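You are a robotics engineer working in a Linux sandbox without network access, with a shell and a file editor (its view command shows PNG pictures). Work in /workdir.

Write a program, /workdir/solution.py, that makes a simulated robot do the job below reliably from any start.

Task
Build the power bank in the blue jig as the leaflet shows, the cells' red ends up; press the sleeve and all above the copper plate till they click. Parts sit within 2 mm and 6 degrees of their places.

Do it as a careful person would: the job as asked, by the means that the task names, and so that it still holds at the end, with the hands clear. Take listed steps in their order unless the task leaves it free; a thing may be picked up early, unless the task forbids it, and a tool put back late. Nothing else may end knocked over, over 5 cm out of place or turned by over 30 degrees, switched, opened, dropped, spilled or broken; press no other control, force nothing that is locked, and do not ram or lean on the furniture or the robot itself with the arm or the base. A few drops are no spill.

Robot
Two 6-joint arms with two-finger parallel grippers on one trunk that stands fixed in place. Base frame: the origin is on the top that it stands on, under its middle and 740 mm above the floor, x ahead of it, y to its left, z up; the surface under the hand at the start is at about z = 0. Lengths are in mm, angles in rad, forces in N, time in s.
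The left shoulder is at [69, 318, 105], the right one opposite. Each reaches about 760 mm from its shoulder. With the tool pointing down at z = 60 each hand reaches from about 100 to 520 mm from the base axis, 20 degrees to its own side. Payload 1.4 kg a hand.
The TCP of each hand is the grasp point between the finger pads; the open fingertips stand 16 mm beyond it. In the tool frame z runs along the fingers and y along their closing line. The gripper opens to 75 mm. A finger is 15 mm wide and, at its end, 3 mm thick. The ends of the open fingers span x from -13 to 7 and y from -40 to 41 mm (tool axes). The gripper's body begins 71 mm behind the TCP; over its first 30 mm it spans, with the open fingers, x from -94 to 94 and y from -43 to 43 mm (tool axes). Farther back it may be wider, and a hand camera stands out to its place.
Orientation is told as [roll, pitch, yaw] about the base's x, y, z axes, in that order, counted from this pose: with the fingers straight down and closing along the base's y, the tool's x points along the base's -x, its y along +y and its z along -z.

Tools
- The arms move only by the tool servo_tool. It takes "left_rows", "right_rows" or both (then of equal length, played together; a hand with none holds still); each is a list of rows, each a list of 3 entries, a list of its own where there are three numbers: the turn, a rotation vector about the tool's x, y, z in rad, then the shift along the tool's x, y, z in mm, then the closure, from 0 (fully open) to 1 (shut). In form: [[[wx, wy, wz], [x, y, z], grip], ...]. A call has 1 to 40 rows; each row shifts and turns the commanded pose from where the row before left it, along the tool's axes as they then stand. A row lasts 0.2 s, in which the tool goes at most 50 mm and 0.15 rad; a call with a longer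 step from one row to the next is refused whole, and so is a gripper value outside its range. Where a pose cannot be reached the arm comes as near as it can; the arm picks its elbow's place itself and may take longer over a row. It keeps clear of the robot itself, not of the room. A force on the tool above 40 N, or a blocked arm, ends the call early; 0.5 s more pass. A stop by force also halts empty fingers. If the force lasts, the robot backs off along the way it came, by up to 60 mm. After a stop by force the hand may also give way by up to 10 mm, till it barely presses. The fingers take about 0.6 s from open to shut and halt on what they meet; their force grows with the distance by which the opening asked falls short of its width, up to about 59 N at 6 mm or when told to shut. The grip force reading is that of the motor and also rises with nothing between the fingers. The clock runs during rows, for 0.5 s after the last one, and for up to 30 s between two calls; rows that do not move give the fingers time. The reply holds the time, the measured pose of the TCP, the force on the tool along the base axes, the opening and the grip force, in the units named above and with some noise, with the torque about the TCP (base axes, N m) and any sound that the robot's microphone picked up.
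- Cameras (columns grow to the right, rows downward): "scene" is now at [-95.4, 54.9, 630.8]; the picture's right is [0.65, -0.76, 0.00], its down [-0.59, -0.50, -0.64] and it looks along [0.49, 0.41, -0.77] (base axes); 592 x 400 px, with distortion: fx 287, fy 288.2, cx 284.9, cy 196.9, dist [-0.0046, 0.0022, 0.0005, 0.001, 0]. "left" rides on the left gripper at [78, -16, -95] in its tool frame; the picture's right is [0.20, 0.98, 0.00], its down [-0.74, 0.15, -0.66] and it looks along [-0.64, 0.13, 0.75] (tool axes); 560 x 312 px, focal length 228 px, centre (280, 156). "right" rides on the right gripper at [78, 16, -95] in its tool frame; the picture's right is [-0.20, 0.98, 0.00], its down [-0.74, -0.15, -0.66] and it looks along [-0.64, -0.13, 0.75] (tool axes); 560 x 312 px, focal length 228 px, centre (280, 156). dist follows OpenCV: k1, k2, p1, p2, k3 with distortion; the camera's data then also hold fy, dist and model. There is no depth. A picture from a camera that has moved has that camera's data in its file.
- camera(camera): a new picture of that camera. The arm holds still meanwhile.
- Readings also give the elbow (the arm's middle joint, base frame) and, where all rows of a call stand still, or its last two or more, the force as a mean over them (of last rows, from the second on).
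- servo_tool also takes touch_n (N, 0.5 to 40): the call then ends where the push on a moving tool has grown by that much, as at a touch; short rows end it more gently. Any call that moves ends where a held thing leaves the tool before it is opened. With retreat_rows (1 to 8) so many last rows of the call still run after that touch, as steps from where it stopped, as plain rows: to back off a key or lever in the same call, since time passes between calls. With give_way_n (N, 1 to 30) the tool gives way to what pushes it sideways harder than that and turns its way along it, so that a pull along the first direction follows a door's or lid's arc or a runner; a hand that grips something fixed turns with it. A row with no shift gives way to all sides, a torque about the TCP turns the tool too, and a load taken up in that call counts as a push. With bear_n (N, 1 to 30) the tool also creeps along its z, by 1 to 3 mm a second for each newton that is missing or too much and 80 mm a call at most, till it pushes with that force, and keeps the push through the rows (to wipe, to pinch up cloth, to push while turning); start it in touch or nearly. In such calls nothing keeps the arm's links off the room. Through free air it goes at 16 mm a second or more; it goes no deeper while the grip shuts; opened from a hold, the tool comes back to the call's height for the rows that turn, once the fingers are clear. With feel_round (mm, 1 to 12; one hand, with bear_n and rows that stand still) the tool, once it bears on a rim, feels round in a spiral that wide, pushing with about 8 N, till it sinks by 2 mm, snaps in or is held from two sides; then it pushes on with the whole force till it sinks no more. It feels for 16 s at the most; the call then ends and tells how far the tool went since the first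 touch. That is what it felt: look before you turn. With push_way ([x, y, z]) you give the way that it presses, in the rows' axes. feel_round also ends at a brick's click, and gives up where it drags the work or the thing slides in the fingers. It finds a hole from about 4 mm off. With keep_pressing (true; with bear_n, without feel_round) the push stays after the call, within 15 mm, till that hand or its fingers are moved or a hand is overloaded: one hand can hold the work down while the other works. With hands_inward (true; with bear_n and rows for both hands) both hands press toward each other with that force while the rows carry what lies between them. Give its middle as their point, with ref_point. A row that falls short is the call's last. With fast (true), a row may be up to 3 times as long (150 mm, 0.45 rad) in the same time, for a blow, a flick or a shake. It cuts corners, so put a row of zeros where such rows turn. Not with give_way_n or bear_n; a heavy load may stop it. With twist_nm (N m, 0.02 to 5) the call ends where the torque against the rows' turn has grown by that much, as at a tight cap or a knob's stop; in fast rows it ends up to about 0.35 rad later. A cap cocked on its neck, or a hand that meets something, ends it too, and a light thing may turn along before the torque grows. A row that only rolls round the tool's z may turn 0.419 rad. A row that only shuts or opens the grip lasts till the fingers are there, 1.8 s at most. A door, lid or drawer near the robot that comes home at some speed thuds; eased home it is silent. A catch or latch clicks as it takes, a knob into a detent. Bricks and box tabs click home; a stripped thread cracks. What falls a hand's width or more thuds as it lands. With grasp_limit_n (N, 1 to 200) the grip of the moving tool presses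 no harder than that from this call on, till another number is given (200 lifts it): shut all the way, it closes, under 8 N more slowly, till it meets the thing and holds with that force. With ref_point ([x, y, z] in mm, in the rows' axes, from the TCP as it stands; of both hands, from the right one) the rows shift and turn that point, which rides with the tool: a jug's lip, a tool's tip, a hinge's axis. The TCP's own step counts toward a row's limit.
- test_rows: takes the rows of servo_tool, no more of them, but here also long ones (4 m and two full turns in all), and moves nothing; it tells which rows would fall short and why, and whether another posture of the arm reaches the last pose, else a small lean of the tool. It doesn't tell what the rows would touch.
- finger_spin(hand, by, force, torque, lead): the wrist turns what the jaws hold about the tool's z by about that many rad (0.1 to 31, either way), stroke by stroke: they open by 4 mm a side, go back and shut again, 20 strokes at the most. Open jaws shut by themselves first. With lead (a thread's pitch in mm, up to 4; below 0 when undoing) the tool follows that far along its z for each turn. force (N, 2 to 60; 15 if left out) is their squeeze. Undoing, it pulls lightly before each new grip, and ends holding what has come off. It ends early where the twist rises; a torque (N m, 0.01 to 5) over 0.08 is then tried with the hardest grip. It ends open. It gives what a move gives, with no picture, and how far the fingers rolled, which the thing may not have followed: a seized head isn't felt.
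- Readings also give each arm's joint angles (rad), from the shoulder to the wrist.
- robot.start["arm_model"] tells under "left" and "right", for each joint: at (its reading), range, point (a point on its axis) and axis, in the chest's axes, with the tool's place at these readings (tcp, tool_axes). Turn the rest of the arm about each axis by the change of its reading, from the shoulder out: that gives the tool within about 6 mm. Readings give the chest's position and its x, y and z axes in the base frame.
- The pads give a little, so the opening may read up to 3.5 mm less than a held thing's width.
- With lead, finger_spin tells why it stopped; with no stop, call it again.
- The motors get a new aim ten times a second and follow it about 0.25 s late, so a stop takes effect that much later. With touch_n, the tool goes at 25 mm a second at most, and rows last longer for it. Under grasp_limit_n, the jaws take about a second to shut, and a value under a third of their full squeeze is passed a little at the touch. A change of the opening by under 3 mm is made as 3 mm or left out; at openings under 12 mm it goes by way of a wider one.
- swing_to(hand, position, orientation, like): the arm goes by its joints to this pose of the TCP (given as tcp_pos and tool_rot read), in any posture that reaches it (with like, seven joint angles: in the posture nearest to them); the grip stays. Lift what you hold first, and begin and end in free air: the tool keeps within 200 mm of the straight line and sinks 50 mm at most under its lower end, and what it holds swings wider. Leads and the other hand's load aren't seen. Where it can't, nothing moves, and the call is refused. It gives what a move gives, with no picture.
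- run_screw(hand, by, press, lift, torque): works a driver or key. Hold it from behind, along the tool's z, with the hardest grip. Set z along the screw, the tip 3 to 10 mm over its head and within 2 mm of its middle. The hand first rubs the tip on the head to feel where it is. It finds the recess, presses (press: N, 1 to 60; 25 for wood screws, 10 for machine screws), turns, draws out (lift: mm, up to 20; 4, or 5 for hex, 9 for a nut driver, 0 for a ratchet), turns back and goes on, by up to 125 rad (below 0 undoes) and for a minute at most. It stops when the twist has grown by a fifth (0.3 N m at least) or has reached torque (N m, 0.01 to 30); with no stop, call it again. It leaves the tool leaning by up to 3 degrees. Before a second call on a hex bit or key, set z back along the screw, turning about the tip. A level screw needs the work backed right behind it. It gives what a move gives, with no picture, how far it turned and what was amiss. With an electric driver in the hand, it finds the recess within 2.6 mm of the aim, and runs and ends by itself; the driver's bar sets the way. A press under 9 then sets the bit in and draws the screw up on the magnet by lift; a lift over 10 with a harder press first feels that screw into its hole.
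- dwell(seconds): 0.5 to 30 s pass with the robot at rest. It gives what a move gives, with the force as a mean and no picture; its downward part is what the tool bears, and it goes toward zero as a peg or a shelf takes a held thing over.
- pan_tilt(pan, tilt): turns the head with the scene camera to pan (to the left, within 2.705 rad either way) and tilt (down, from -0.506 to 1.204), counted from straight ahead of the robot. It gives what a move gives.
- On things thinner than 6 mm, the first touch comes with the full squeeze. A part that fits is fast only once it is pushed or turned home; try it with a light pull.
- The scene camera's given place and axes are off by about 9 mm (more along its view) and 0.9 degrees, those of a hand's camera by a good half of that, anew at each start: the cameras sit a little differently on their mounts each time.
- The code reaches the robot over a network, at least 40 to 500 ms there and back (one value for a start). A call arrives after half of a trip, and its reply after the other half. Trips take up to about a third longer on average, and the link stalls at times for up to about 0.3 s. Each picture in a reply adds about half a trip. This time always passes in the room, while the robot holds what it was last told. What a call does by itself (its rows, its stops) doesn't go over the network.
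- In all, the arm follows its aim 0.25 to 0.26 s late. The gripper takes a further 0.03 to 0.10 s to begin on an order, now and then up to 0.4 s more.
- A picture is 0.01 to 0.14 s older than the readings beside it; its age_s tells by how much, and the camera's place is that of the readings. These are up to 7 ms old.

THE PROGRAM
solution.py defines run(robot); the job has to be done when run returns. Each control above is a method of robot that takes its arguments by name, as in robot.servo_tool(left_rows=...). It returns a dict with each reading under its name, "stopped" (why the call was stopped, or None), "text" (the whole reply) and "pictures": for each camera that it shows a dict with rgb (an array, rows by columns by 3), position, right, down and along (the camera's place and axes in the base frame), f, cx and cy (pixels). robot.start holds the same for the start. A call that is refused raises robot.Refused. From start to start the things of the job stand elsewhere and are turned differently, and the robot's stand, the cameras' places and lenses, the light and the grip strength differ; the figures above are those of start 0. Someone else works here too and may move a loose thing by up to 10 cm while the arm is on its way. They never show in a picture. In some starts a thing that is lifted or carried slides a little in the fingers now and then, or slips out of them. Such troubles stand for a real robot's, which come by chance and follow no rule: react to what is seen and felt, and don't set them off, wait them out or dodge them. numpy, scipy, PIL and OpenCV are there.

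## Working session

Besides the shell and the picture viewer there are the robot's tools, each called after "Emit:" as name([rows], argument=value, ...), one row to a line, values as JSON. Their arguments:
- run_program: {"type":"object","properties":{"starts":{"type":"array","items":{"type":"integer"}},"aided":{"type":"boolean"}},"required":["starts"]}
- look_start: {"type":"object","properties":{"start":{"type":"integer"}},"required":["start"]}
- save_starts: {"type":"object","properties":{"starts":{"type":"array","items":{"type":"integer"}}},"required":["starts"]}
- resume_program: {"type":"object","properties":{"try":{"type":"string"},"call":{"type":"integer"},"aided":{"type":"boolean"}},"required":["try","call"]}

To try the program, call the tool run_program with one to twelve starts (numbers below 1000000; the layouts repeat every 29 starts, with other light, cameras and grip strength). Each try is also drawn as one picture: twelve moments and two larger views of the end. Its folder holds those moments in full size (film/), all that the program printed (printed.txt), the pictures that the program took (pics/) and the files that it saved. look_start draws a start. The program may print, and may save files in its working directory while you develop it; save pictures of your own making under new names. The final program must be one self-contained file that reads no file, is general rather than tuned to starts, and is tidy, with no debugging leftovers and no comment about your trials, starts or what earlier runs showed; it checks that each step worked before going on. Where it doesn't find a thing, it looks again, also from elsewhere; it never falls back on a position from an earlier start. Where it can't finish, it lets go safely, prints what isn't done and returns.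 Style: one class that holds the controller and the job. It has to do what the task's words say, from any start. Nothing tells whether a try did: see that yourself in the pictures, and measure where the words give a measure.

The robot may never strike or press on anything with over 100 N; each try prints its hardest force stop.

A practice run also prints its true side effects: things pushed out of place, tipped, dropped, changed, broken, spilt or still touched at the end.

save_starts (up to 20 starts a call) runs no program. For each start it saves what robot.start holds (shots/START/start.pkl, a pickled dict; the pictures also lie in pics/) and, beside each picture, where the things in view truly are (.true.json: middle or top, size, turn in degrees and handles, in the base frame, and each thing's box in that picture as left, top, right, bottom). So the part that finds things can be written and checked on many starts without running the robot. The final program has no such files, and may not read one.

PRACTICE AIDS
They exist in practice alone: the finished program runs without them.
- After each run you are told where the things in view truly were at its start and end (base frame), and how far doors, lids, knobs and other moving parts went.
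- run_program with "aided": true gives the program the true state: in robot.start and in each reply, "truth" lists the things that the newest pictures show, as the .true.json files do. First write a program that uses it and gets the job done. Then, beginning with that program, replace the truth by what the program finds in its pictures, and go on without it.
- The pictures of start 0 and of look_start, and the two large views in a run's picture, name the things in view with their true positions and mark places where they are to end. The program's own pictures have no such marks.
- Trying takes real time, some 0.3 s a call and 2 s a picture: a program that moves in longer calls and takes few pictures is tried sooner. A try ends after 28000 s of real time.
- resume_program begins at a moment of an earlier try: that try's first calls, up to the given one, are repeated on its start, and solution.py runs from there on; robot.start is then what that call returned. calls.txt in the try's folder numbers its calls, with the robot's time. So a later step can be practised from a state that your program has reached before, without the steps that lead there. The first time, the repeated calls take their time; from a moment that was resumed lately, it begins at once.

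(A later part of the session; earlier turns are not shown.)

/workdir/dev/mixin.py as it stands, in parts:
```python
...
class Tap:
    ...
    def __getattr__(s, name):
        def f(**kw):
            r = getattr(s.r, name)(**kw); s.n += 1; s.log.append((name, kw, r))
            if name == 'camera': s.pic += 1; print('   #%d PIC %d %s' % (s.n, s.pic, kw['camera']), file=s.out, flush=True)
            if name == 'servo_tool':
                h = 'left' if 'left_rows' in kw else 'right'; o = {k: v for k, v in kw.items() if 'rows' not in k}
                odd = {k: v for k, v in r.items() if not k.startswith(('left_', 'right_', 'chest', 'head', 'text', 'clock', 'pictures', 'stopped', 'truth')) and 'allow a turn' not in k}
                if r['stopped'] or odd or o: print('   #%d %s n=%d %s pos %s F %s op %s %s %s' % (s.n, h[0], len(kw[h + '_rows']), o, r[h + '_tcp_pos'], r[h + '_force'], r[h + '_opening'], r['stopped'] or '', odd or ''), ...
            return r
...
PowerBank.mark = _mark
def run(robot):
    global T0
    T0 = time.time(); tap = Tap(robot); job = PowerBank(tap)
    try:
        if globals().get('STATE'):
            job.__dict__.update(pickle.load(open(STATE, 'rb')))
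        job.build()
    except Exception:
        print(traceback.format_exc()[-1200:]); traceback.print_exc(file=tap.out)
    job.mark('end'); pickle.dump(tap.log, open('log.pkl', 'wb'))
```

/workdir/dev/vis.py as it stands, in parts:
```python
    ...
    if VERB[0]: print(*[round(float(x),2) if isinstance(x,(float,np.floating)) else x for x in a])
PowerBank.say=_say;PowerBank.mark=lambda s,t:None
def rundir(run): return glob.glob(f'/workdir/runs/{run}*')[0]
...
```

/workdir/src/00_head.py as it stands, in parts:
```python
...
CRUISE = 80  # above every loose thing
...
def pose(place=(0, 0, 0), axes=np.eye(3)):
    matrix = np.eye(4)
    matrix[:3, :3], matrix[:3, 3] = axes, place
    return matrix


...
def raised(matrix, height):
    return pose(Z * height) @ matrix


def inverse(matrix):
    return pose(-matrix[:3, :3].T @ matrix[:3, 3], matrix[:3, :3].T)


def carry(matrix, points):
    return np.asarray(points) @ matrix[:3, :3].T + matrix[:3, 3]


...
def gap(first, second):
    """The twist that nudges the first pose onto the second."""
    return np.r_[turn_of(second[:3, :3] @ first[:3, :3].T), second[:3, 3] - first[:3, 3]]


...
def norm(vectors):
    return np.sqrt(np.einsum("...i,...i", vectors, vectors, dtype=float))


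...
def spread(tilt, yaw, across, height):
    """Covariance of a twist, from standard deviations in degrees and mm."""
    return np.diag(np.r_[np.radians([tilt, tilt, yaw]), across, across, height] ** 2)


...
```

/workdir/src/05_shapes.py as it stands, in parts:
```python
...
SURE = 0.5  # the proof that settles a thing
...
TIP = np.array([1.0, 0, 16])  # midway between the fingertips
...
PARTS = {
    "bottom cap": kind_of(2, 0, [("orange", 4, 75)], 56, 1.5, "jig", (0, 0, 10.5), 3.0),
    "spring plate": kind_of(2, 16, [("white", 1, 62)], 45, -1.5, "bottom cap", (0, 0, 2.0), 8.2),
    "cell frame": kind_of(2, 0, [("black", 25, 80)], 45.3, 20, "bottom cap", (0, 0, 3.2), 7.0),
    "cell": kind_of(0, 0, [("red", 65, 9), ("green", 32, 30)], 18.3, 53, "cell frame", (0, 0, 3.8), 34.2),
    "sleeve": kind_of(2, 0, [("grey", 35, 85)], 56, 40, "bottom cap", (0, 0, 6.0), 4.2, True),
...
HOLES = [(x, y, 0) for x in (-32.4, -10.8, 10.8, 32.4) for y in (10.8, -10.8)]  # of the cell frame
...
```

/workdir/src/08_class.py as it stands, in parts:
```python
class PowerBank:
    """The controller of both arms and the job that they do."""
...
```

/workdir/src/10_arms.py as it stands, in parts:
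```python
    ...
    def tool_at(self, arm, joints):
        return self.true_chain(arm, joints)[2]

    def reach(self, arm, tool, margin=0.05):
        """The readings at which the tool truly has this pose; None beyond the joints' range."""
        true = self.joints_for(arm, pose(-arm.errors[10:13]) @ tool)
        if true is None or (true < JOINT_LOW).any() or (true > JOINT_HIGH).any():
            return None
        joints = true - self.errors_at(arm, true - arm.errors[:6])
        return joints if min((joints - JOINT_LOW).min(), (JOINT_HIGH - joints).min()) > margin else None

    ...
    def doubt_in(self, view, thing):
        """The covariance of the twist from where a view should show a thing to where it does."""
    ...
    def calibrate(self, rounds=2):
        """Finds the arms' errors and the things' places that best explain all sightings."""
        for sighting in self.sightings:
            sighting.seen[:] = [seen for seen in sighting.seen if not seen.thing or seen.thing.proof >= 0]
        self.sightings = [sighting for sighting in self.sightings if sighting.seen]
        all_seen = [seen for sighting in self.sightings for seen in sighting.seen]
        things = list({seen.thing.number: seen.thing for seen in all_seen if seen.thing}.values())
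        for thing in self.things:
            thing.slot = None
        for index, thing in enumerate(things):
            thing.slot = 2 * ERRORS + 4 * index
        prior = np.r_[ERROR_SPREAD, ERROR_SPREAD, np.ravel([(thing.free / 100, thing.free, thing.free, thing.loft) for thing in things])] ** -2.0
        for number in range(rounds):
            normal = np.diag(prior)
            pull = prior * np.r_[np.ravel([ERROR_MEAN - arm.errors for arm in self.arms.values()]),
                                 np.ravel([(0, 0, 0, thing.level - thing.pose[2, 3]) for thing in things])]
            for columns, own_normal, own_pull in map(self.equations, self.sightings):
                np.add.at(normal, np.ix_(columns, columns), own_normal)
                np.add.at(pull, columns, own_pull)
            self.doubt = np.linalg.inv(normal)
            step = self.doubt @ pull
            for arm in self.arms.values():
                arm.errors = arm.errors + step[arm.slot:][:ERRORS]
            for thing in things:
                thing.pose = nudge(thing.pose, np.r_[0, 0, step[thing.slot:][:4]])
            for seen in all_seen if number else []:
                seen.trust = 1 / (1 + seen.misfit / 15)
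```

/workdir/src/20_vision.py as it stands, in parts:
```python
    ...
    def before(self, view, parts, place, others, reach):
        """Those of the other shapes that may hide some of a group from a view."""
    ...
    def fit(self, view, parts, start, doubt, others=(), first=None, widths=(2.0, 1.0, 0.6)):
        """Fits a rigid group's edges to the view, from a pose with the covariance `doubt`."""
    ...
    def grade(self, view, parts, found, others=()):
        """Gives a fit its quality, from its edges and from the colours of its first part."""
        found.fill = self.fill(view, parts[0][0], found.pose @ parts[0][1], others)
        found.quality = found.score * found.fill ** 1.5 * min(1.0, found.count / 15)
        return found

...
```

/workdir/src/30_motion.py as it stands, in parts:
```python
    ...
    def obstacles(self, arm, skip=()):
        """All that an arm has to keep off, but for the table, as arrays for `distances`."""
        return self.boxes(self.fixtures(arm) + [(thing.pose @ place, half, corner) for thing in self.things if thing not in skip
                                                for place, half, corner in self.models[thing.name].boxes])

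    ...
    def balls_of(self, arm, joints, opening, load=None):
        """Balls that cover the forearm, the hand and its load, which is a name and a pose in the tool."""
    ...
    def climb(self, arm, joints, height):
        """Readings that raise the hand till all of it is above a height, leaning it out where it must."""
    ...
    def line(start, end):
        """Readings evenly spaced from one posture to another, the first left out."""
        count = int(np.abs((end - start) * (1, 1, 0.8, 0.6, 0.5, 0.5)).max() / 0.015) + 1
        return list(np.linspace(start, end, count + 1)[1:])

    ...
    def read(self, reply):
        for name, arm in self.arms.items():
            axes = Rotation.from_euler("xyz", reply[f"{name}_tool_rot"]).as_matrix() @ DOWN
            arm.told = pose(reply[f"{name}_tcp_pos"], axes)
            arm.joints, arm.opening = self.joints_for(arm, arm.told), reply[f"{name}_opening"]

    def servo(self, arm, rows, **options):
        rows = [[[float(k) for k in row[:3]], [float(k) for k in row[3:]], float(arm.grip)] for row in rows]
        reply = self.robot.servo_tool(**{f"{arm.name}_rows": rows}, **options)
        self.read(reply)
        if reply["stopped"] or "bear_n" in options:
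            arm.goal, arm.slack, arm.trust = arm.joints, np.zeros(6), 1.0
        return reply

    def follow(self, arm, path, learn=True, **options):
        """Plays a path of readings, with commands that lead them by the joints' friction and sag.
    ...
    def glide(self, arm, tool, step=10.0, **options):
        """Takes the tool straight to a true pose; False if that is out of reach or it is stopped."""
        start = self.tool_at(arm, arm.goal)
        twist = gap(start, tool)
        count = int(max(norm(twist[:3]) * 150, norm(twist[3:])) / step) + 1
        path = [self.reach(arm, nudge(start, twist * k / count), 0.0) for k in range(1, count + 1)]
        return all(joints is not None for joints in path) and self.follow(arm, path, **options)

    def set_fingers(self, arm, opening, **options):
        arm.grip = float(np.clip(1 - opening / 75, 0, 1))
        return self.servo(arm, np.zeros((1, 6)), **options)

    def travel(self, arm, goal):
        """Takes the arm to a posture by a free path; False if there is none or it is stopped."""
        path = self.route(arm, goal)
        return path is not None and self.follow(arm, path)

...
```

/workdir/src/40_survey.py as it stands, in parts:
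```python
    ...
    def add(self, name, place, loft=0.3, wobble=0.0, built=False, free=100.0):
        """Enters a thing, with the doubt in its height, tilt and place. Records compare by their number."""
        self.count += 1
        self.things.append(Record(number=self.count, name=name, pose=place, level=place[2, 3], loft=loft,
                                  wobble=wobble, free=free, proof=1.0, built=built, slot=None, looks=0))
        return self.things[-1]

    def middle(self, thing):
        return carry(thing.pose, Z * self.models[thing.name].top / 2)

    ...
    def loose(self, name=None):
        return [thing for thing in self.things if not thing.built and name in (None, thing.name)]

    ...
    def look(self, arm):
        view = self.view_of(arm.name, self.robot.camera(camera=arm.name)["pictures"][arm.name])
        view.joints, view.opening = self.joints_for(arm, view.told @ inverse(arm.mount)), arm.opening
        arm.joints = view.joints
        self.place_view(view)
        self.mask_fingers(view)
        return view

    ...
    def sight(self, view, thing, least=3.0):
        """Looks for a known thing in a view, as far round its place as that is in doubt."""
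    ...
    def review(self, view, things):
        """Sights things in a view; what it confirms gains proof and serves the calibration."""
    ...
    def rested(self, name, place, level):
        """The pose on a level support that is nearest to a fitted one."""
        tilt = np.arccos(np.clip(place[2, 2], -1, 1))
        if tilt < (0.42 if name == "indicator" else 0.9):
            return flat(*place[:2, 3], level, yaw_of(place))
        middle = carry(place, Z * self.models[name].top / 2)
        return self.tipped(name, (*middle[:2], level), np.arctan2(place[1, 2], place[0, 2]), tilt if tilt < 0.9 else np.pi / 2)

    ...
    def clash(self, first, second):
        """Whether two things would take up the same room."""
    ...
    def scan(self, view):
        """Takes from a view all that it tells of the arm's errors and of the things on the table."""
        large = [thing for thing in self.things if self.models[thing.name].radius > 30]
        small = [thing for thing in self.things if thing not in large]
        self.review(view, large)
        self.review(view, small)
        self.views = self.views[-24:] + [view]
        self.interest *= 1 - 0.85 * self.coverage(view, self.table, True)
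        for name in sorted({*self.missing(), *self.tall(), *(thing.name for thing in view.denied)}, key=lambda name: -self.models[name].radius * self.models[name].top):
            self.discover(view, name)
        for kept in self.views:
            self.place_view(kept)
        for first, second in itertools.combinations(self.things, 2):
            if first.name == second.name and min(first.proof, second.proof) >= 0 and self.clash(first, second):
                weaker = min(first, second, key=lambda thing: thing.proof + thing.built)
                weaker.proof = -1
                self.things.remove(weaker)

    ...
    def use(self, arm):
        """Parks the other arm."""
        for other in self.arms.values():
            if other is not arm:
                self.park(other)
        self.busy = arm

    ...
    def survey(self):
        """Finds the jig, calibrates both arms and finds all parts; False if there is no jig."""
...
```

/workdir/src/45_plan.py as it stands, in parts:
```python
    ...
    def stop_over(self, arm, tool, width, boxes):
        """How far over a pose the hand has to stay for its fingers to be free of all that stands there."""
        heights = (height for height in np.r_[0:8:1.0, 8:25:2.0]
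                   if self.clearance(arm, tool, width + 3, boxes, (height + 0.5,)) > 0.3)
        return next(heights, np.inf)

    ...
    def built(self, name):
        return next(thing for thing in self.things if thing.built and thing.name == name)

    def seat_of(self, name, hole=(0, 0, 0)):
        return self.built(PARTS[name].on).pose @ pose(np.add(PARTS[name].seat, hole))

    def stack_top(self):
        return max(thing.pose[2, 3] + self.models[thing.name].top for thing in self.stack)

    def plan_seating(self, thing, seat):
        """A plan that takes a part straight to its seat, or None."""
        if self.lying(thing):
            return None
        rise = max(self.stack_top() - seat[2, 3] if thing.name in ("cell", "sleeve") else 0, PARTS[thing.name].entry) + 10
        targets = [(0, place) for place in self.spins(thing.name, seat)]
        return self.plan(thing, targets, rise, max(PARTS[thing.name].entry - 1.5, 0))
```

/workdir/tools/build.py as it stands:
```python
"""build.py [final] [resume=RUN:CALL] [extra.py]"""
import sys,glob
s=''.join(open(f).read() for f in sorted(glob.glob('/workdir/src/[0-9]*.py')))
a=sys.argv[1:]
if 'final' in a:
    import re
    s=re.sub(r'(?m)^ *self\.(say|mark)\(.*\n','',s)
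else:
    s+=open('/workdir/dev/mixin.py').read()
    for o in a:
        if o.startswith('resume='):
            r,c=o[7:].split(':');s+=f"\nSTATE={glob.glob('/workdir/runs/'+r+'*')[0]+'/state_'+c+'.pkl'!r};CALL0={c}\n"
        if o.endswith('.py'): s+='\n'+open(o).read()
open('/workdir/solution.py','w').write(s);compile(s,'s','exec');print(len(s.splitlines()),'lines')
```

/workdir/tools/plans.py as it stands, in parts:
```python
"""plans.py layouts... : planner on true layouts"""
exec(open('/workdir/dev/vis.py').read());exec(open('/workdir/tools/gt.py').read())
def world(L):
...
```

```bash
cd /workdir && cat > src/50_hands.py <<'E'

    # ------------------------------------------------------------------ picking

    def hover(self, arm, tool, height=CRUISE + 6):
        """Takes the hand over a pose, with all of it and of its load above a height."""
        joints = self.reach(arm, tool, 0.0)
        path = joints is not None and self.climb(arm, joints, height)
        return bool(path) and self.travel(arm, path[-1])

    def sink(self, arm, tool, **options):
        """Takes the tool down to a pose, along the way on which it would climb from there."""
        joints, now = self.reach(arm, tool, 0.0), self.tool_at(arm, arm.goal)
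        if joints is None:
            return False
        balls = self.balls_of(arm, arm.goal, arm.opening, arm.held)
        path = self.climb(arm, joints, (balls[:, 2] - balls[:, 3]).min() - 6) or [joints]
        return self.follow(arm, self.line(arm.goal, path[-1])[1:-1:3] + path[::-1], **options)

    def rise(self, arm, height=CRUISE + 6):
        path = self.climb(arm, arm.joints, height)
        return bool(path) and (len(path) == 1 or self.follow(arm, path[1:], learn=False))

    def spot(self, view, thing):
        """The resting pose of a loose part as a view shows it, or None if it is not there."""
        found = self.sight(view, thing)
        self.say("  spot", thing.name, found.quality, found.share, gap(thing.pose, found.pose) * [57, 57, 57, 1, 1, 1])
        self.show(view, [found], "spot " + thing.name)
        if found.quality < self.models[thing.name].fair:
            return None
        rest = self.rested(thing.name, found.pose, 0)
        level = carry(found.pose, Z * self.models[thing.name].top / 2)[2] - carry(rest, Z * self.models[thing.name].top / 2)[2]
        return raised(rest, level if level > 3.5 else min(level, 0.5))

    def pick(self, thing, plan):
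        """Takes a part into the hand and lifts it; False if it is not held."""
        arm, grasp = plan.arm, plan.grasp
        spin, tool = inverse(thing.pose) @ plan.pick.place, plan.pick.place @ grasp.tool
        self.use(arm)
        self.set_fingers(arm, plan.pick.opening)
        if not self.hover(arm, tool):
            return False
        view = self.look(arm)
        self.scan(view)
        for height in (22, 0):
            place = self.spot(view, thing) if thing in self.things else None
            if place is None:
                return False
            tool = place @ spin @ grasp.tool
            if height and self.tool_at(arm, arm.joints)[2, 3] - tool[2, 3] > 45:
                self.sink(arm, raised(tool, height))
                view = self.look(arm)
        self.glide(arm, raised(tool, 8), 6)
        self.glide(arm, tool, 3)
        self.say("  at grasp", gap(tool, self.tool_at(arm, arm.joints)) * [57, 57, 57, 1, 1, 1])
        self.set_fingers(arm, 0, grasp_limit_n=30 if PARTS[thing.name].level else 45)
        if not -4.5 < arm.opening - grasp.width < 2:
            self.set_fingers(arm, plan.pick.opening)
            self.rise(arm)
            return False
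        held = inverse(self.tool_at(arm, arm.joints)) @ place @ spin
        planned = inverse(grasp.tool)
        arm.held = thing.name, pose(np.where(Y, planned[:3, 3], held[:3, 3]), planned[:3, :3])
        self.things.remove(thing)
        self.views = []
        return self.rise(arm)

    # ------------------------------------------------------------------ seating

    def sight_load(self, view, arm):
        """Measures how the held part sits in the hand."""
        name, held = arm.held
        parts, doubt = [(name, inverse(pose(TIP)) @ held)], np.diag(np.r_[np.radians([0.6, 2.5, 0.6]), 1.5, 0.6, 1.5] ** 2)
        axes = np.kron(np.eye(2), view.tool[:3, :3])
        found = self.grade(view, parts, self.fit(view, parts, view.tool @ pose(TIP), axes @ doubt @ axes.T, widths=(3, 2, 1, 0.6)))
        self.say("  load", name, found.score, found.quality, found.count, gap(pose(TIP), inverse(view.tool) @ found.pose) * [57, 57, 57, 1, 1, 1])
        arm.held = name, inverse(view.tool) @ found.pose @ parts[0][1]
        return found

    def sight_stack(self, view, thing, others):
        """The pose of one part of the stack as a view shows it: first by the whole stack, then by itself."""
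        back = inverse(self.jig.pose)
        parts = [(part.name, back @ part.pose) for part in self.stack]
        others = others + self.before(view, parts, self.jig.pose, [(other.name, other.pose) for other in self.loose()], 5)
        whole = self.fit(view, parts, self.jig.pose, self.doubt_in(view, self.jig) + spread(0.1, 0.3, 0.7, 0.3), others, widths=(3, 2, 1, 0.6))
        others += [(part.name, whole.pose @ back @ part.pose) for part in self.stack if part is not thing]
        start = whole.pose @ back @ thing.pose
        own = self.fit(view, [(thing.name, np.eye(4))], start, spread(0.1, 0.5, 0.6, 0.2), others)
        self.say("  stack", whole.score, whole.count, gap(self.jig.pose, whole.pose) * [57, 57, 57, 1, 1, 1], thing.name, own.score, own.count, gap(start, own.pose) * [57, 57, 57, 1, 1, 1])
        return whole, own

    def aim(self, arm, offset):
        """The tool's pose that puts the held part at an offset from the part that guides it, by a new picture."""
        view, name = self.look(arm), arm.held[0]
        load = self.sight_load(view, arm)
        whole, own = self.sight_stack(view, self.built(PARTS[name].on), [(name, view.tool @ arm.held[1])])
        self.show(view, [load, whole], "aim " + name)
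        return own.pose @ offset @ inverse(arm.held[1])

    def seat(self, plan, seat):
        """Brings the held part to its seat and lets go."""
        arm, name = plan.arm, plan.arm.held[0]
        part, support = PARTS[name], self.built(PARTS[name].on)
        offset = seat @ plan.spin
        tool = support.pose @ offset @ inverse(arm.held[1])
        above = max(self.stack_top() + 8 - (support.pose @ offset)[2, 3], part.entry + 15)
        if not self.hover(arm, raised(tool, above)):
            return False
        tool = self.aim(arm, offset)
        self.sink(arm, raised(tool, part.entry + 4))
        for _ in range(3):
            tool = self.aim(arm, offset)
            miss = gap(self.tool_at(arm, arm.joints), tool)
            self.say("  miss", miss * [57, 57, 57, 1, 1, 1])
            if norm(miss[3:5]) < 0.6:
                break
            self.glide(arm, raised(tool, part.entry + 3))
        self.mark("aimed " + name)
        stop = min(self.stop_over(arm, tool, plan.grasp.width, self.obstacles(arm)), part.entry - 1.5)
        self.glide(arm, raised(tool, stop - 2), 2.5)
        miss = gap(tool, self.tool_at(arm, arm.joints))
        self.say("  down", stop, miss * [57, 57, 57, 1, 1, 1])
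        if miss[5] > max(stop + 1.5, part.entry - 1.5) or part.click:
            self.servo(arm, np.zeros((2, 6)), bear_n=20 if part.click else 8, feel_round=3, push_way=(-tool[2, :3]).tolist())
            self.say("  felt", gap(tool, self.tool_at(arm, arm.joints)) * [57, 57, 57, 1, 1, 1])
        self.show(self.look(arm), [], "in " + name)
        self.set_fingers(arm, plan.put.opening)
        arm.held = None
        self.stack.append(self.add(name, support.pose @ offset, built=True))
        self.rise(arm, self.stack_top() + 12)
        view = self.look(arm)
        whole, own = self.sight_stack(view, self.stack[-1], [])
        self.show(view, [own], "check " + name)
        self.stack[-1].pose = self.jig.pose @ inverse(whole.pose) @ own.pose
        return True
E
cat > src/60_job.py <<'E'

    # ------------------------------------------------------------------ the job

    def mount(self, name, hole):
        for _ in range(3):
            seat = self.seat_of(name, hole)
            things = sorted((t for t in self.loose(name) if t.proof >= SURE), key=lambda thing: norm(thing.pose[:3, 3] - seat[:3, 3]))
            for thing in things:
                plan = self.plan_seating(thing, seat)
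                if plan:
                    break
            else:
                self.say("NO PLAN", name)
                return False
            plan.spin = inverse(seat) @ plan.put.place
            self.say("PLAN", name, plan.arm.name, plan.cost, thing.pose[:3, 3], plan.grasp.tool[:3, 2], plan.pick.opening)
            if self.pick(thing, plan):
                return self.seat(plan, pose(np.add(PARTS[name].seat, hole)))
        return False

    def build(self):
        if not self.jig:
            self.survey()
            self.stack = [self.jig]
            self.say([(t.name, self.middle(t).round().tolist(), round(float(t.proof), 2)) for t in self.things])
            self.robot.pan_tilt(pan=float(np.arctan2(self.jig.pose[1, 3], self.jig.pose[0, 3])), tilt=1.1)
            self.mark("surveyed")
        steps = [(name, hole) for name in PARTS for hole in (HOLES if name == "cell" else [(0, 0, 0)])]
        for name, hole in steps[len(self.stack) - 1:globals().get("UPTO", 99)]:
            if not self.mount(name, hole):
                break
            self.mark("built " + name)

E
python - <<'E'
p='/workdir/src/40_survey.py'; s=open(p).read()
s=s.replace('''        large = [thing for thing in self.things if self.models[thing.name].radius > 30]
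        small = [thing for thing in self.things if thing not in large]
        self.review(view, large)
        self.review(view, small)''','''        things = [thing for thing in self.things if thing not in self.stack[1:]]
        for large in (True, False):
            self.review(view, [thing for thing in things if (self.models[thing.name].radius > 30) == large])''')
s=s.replace('''            if first.name == second.name and min(first.proof, second.proof) >= 0 and self.clash(first, second):''','''            if first.name == second.name and min(first.proof, second.proof) >= 0 and not second.built and self.clash(first, second):''')
open(p,'w').write(s)
p='/workdir/src/10_arms.py'; s=open(p).read()
s=s.replace('''        for number in range(rounds):
            normal = np.diag(prior)''','''        back = inverse(self.jig.pose)
        for number in range(rounds):
            normal = np.diag(prior)''')
s=s.rstrip('\n')+'''
        for thing in self.stack[1:]:
            thing.pose = self.jig.pose @ back @ thing.pose

'''
open(p,'w').write(s)
p='/workdir/dev/mixin.py'; s=open(p).read()
s=s.replace("and 'allow a turn' not in k}","and 'allow a turn' not in k and 'stops so far' not in k}")
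s=s.replace("def run(robot):",'''def _show(self, view, fits, title):
    im = (255 * np.clip(view.image / 235, 0, 1) ** .75).astype(np.uint8)[..., ::-1]; sc = 2
    im = cv2.resize(im, None, fx=sc, fy=sc, interpolation=cv2.INTER_CUBIC)
    for f, col in zip(fits, ((0, 255, 0), (255, 255, 0), (0, 255, 255))):
        for p, w in zip(f.seen.pixels, f.pull) if f.count else ():
            cv2.circle(im, tuple(np.rint(((p + .5) * sc - .5) * 16).astype(int)), 10, col if w > .25 else (255, 0, 255), -1, cv2.LINE_AA, 4)
    im = im[::-1, ::-1].copy(); cv2.putText(im, '%d %s' % (self.robot.n, title), (263, 20), 0, .6, (0, 255, 255))
    os.makedirs('show', exist_ok=True); cv2.imwrite('show/%03d.png' % self.robot.n, im)
PowerBank.show = _show
def run(robot):''')
open(p,'w').write(s)
p='/workdir/tools/build.py'; s=open(p).read()
s=s.replace("(say|mark)","(say|mark|show)").replace("        if o.endswith('.py')","        if o.startswith('upto='): s+=f'\\nUPTO={o[5:]}\\n'\n        if o.endswith('.py')")
open(p,'w').write(s)
p='/workdir/dev/vis.py'; s=open(p).read()
s=s.replace("PowerBank.say=_say;","PowerBank.say=_say;PowerBank.show=lambda *a:None;")
open(p,'w').write(s)
E
python tools/build.py upto=5
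```

```text
1723 lines
```

Emit:
run_program(starts=[29,31], aided=true)

```text
start 29: the program ran to its end; ended at 331 s after 164 calls; force stops 0; side effects: none; picture: runs/013_start29/film.png
truly, at the start (base frame, mm): bottom cap middle [365.0, 407.0, 5.0], turned -87.0 degrees; spring plate middle [271.0, 270.0, 18.0], turned -92.0 degrees; cell frame middle [366.0, 498.0, 38.0], turned 179.0 degrees; round cell middle [440.0, 686.0, 33.0], turned 8.0 degrees; round cell middle [390.0, 658.0, 33.0], turned -31.0 degrees; round cell middle [96.0, 573.0, 33.0], turned 85.0 degrees; round cell middle [151.0, 509.0, 33.0], turned -12.0 degrees; round cell middle [399.0, 610.0, 33.0], turned -20.0 degrees; round cell middle [347.0, 594.0, 33.0], turned 9.0 degrees; round cell middle [120.0, 746.0, 33.0], turned 31.0 degrees; copper contact plate middle [349.0, 267.0, 21.0], turned -92.0 degrees; outer sleeve middle [462.0, 578.0, 33.0], turned -82.0 degrees; charging board middle [427.0, 265.0, 21.0], turned -92.0 degrees; charge indicator middle [159.0, 454.0, 6.0], turned 107.0 degrees; torch module middle [491.0, 117.0, 6.0], turned -108.0 degrees; button cap middle [115.0, 164.0, 5.0], turned -119.0 degrees
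truly, at the end (base frame, mm): bottom cap middle [260.0, 410.0, 17.0], turned -90.0 degrees; spring plate middle [261.0, 414.0, 21.0], turned 90.0 degrees; cell frame middle [261.0, 407.0, 57.0], turned -90.0 degrees; round cell middle [440.0, 686.0, 33.0], turned 8.0 degrees; round cell middle [390.0, 658.0, 33.0], turned -31.0 degrees; round cell middle [96.0, 573.0, 33.0], turned 85.0 degrees; round cell middle [276.0, 378.0, 88.0], turned -80.0 degrees; round cell middle [399.0, 610.0, 33.0], turned -20.0 degrees; round cell middle [347.0, 594.0, 33.0], turned 9.0 degrees; round cell middle [120.0, 746.0, 33.0], turned 31.0 degrees; round cell middle [246.0, 275.0, 17.0], turned -5.0 degrees; copper contact plate middle [349.0, 267.0, 21.0], turned -92.0 degrees; outer sleeve middle [462.0, 578.0, 33.0], turned -82.0 degrees; charging board middle [427.0, 265.0, 21.0], turned -92.0 degrees; torch module middle [491.0, 117.0, 6.0], turned -108.0 degrees; button cap middle [115.0, 164.0, 5.0], turned -119.0 degrees

start 31: the program ran to its end; ended at 383 s after 187 calls; force stops 0; side effects: pw cell6 is still touched; picture: runs/013_start31/film.png
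truly, at the start (base frame, mm): bottom cap middle [337.0, 18.0, 5.0], turned -94.0 degrees; spring plate middle [242.0, -183.0, 18.0], turned -84.0 degrees; cell frame middle [357.0, 307.0, 38.0], turned 88.0 degrees; round cell middle [347.0, 193.0, 33.0], turned 12.0 degrees; round cell middle [139.0, -66.0, 33.0], turned -118.0 degrees; round cell middle [98.0, 138.0, 33.0], turned 143.0 degrees; round cell middle [167.0, 326.0, 33.0], turned -171.0 degrees; round cell middle [427.0, 268.0, 33.0], turned -83.0 degrees; round cell middle [390.0, 166.0, 33.0], turned -14.0 degrees; round cell middle [349.0, 147.0, 33.0], turned -80.0 degrees; round cell middle [190.0, -36.0, 33.0], turned 170.0 degrees; copper contact plate middle [319.0, -175.0, 21.0], turned -84.0 degrees; outer sleeve middle [460.0, 175.0, 33.0], turned -90.0 degrees; charging board middle [397.0, -167.0, 21.0], turned -84.0 degrees; charge indicator middle [171.0, -191.0, 6.0], turned 48.0 degrees; torch module middle [330.0, -83.0, 6.0], turned -32.0 degrees
truly, at the end (base frame, mm): bottom cap middle [260.0, 10.0, 17.0], turned -90.0 degrees; spring plate middle [259.0, 10.0, 17.0], turned -90.0 degrees; cell frame middle [285.0, 5.0, 45.0], turned -72.0 degrees; round cell middle [347.0, 193.0, 33.0], turned 12.0 degrees; round cell middle [139.0, -66.0, 33.0], turned -118.0 degrees; round cell middle [98.0, 138.0, 33.0], turned 143.0 degrees; round cell middle [167.0, 326.0, 33.0], turned -171.0 degrees; round cell middle [427.0, 268.0, 33.0], turned -83.0 degrees; round cell middle [390.0, 166.0, 33.0], turned -14.0 degrees; round cell middle [246.0, 46.0, 96.0], turned -71.0 degrees; round cell middle [315.0, 52.0, 20.0], turned 93.0 degrees; copper contact plate middle [319.0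, -175.0, 21.0], turned -84.0 degrees; outer sleeve middle [460.0, 175.0, 33.0], turned -90.0 degrees; charging board middle [397.0, -167.0, 21.0], turned -84.0 degrees; charge indicator middle [171.0, -191.0, 6.0], turned 48.0 degrees; torch module middle [330.0, -83.0, 6.0], turned -32.0 degrees
```

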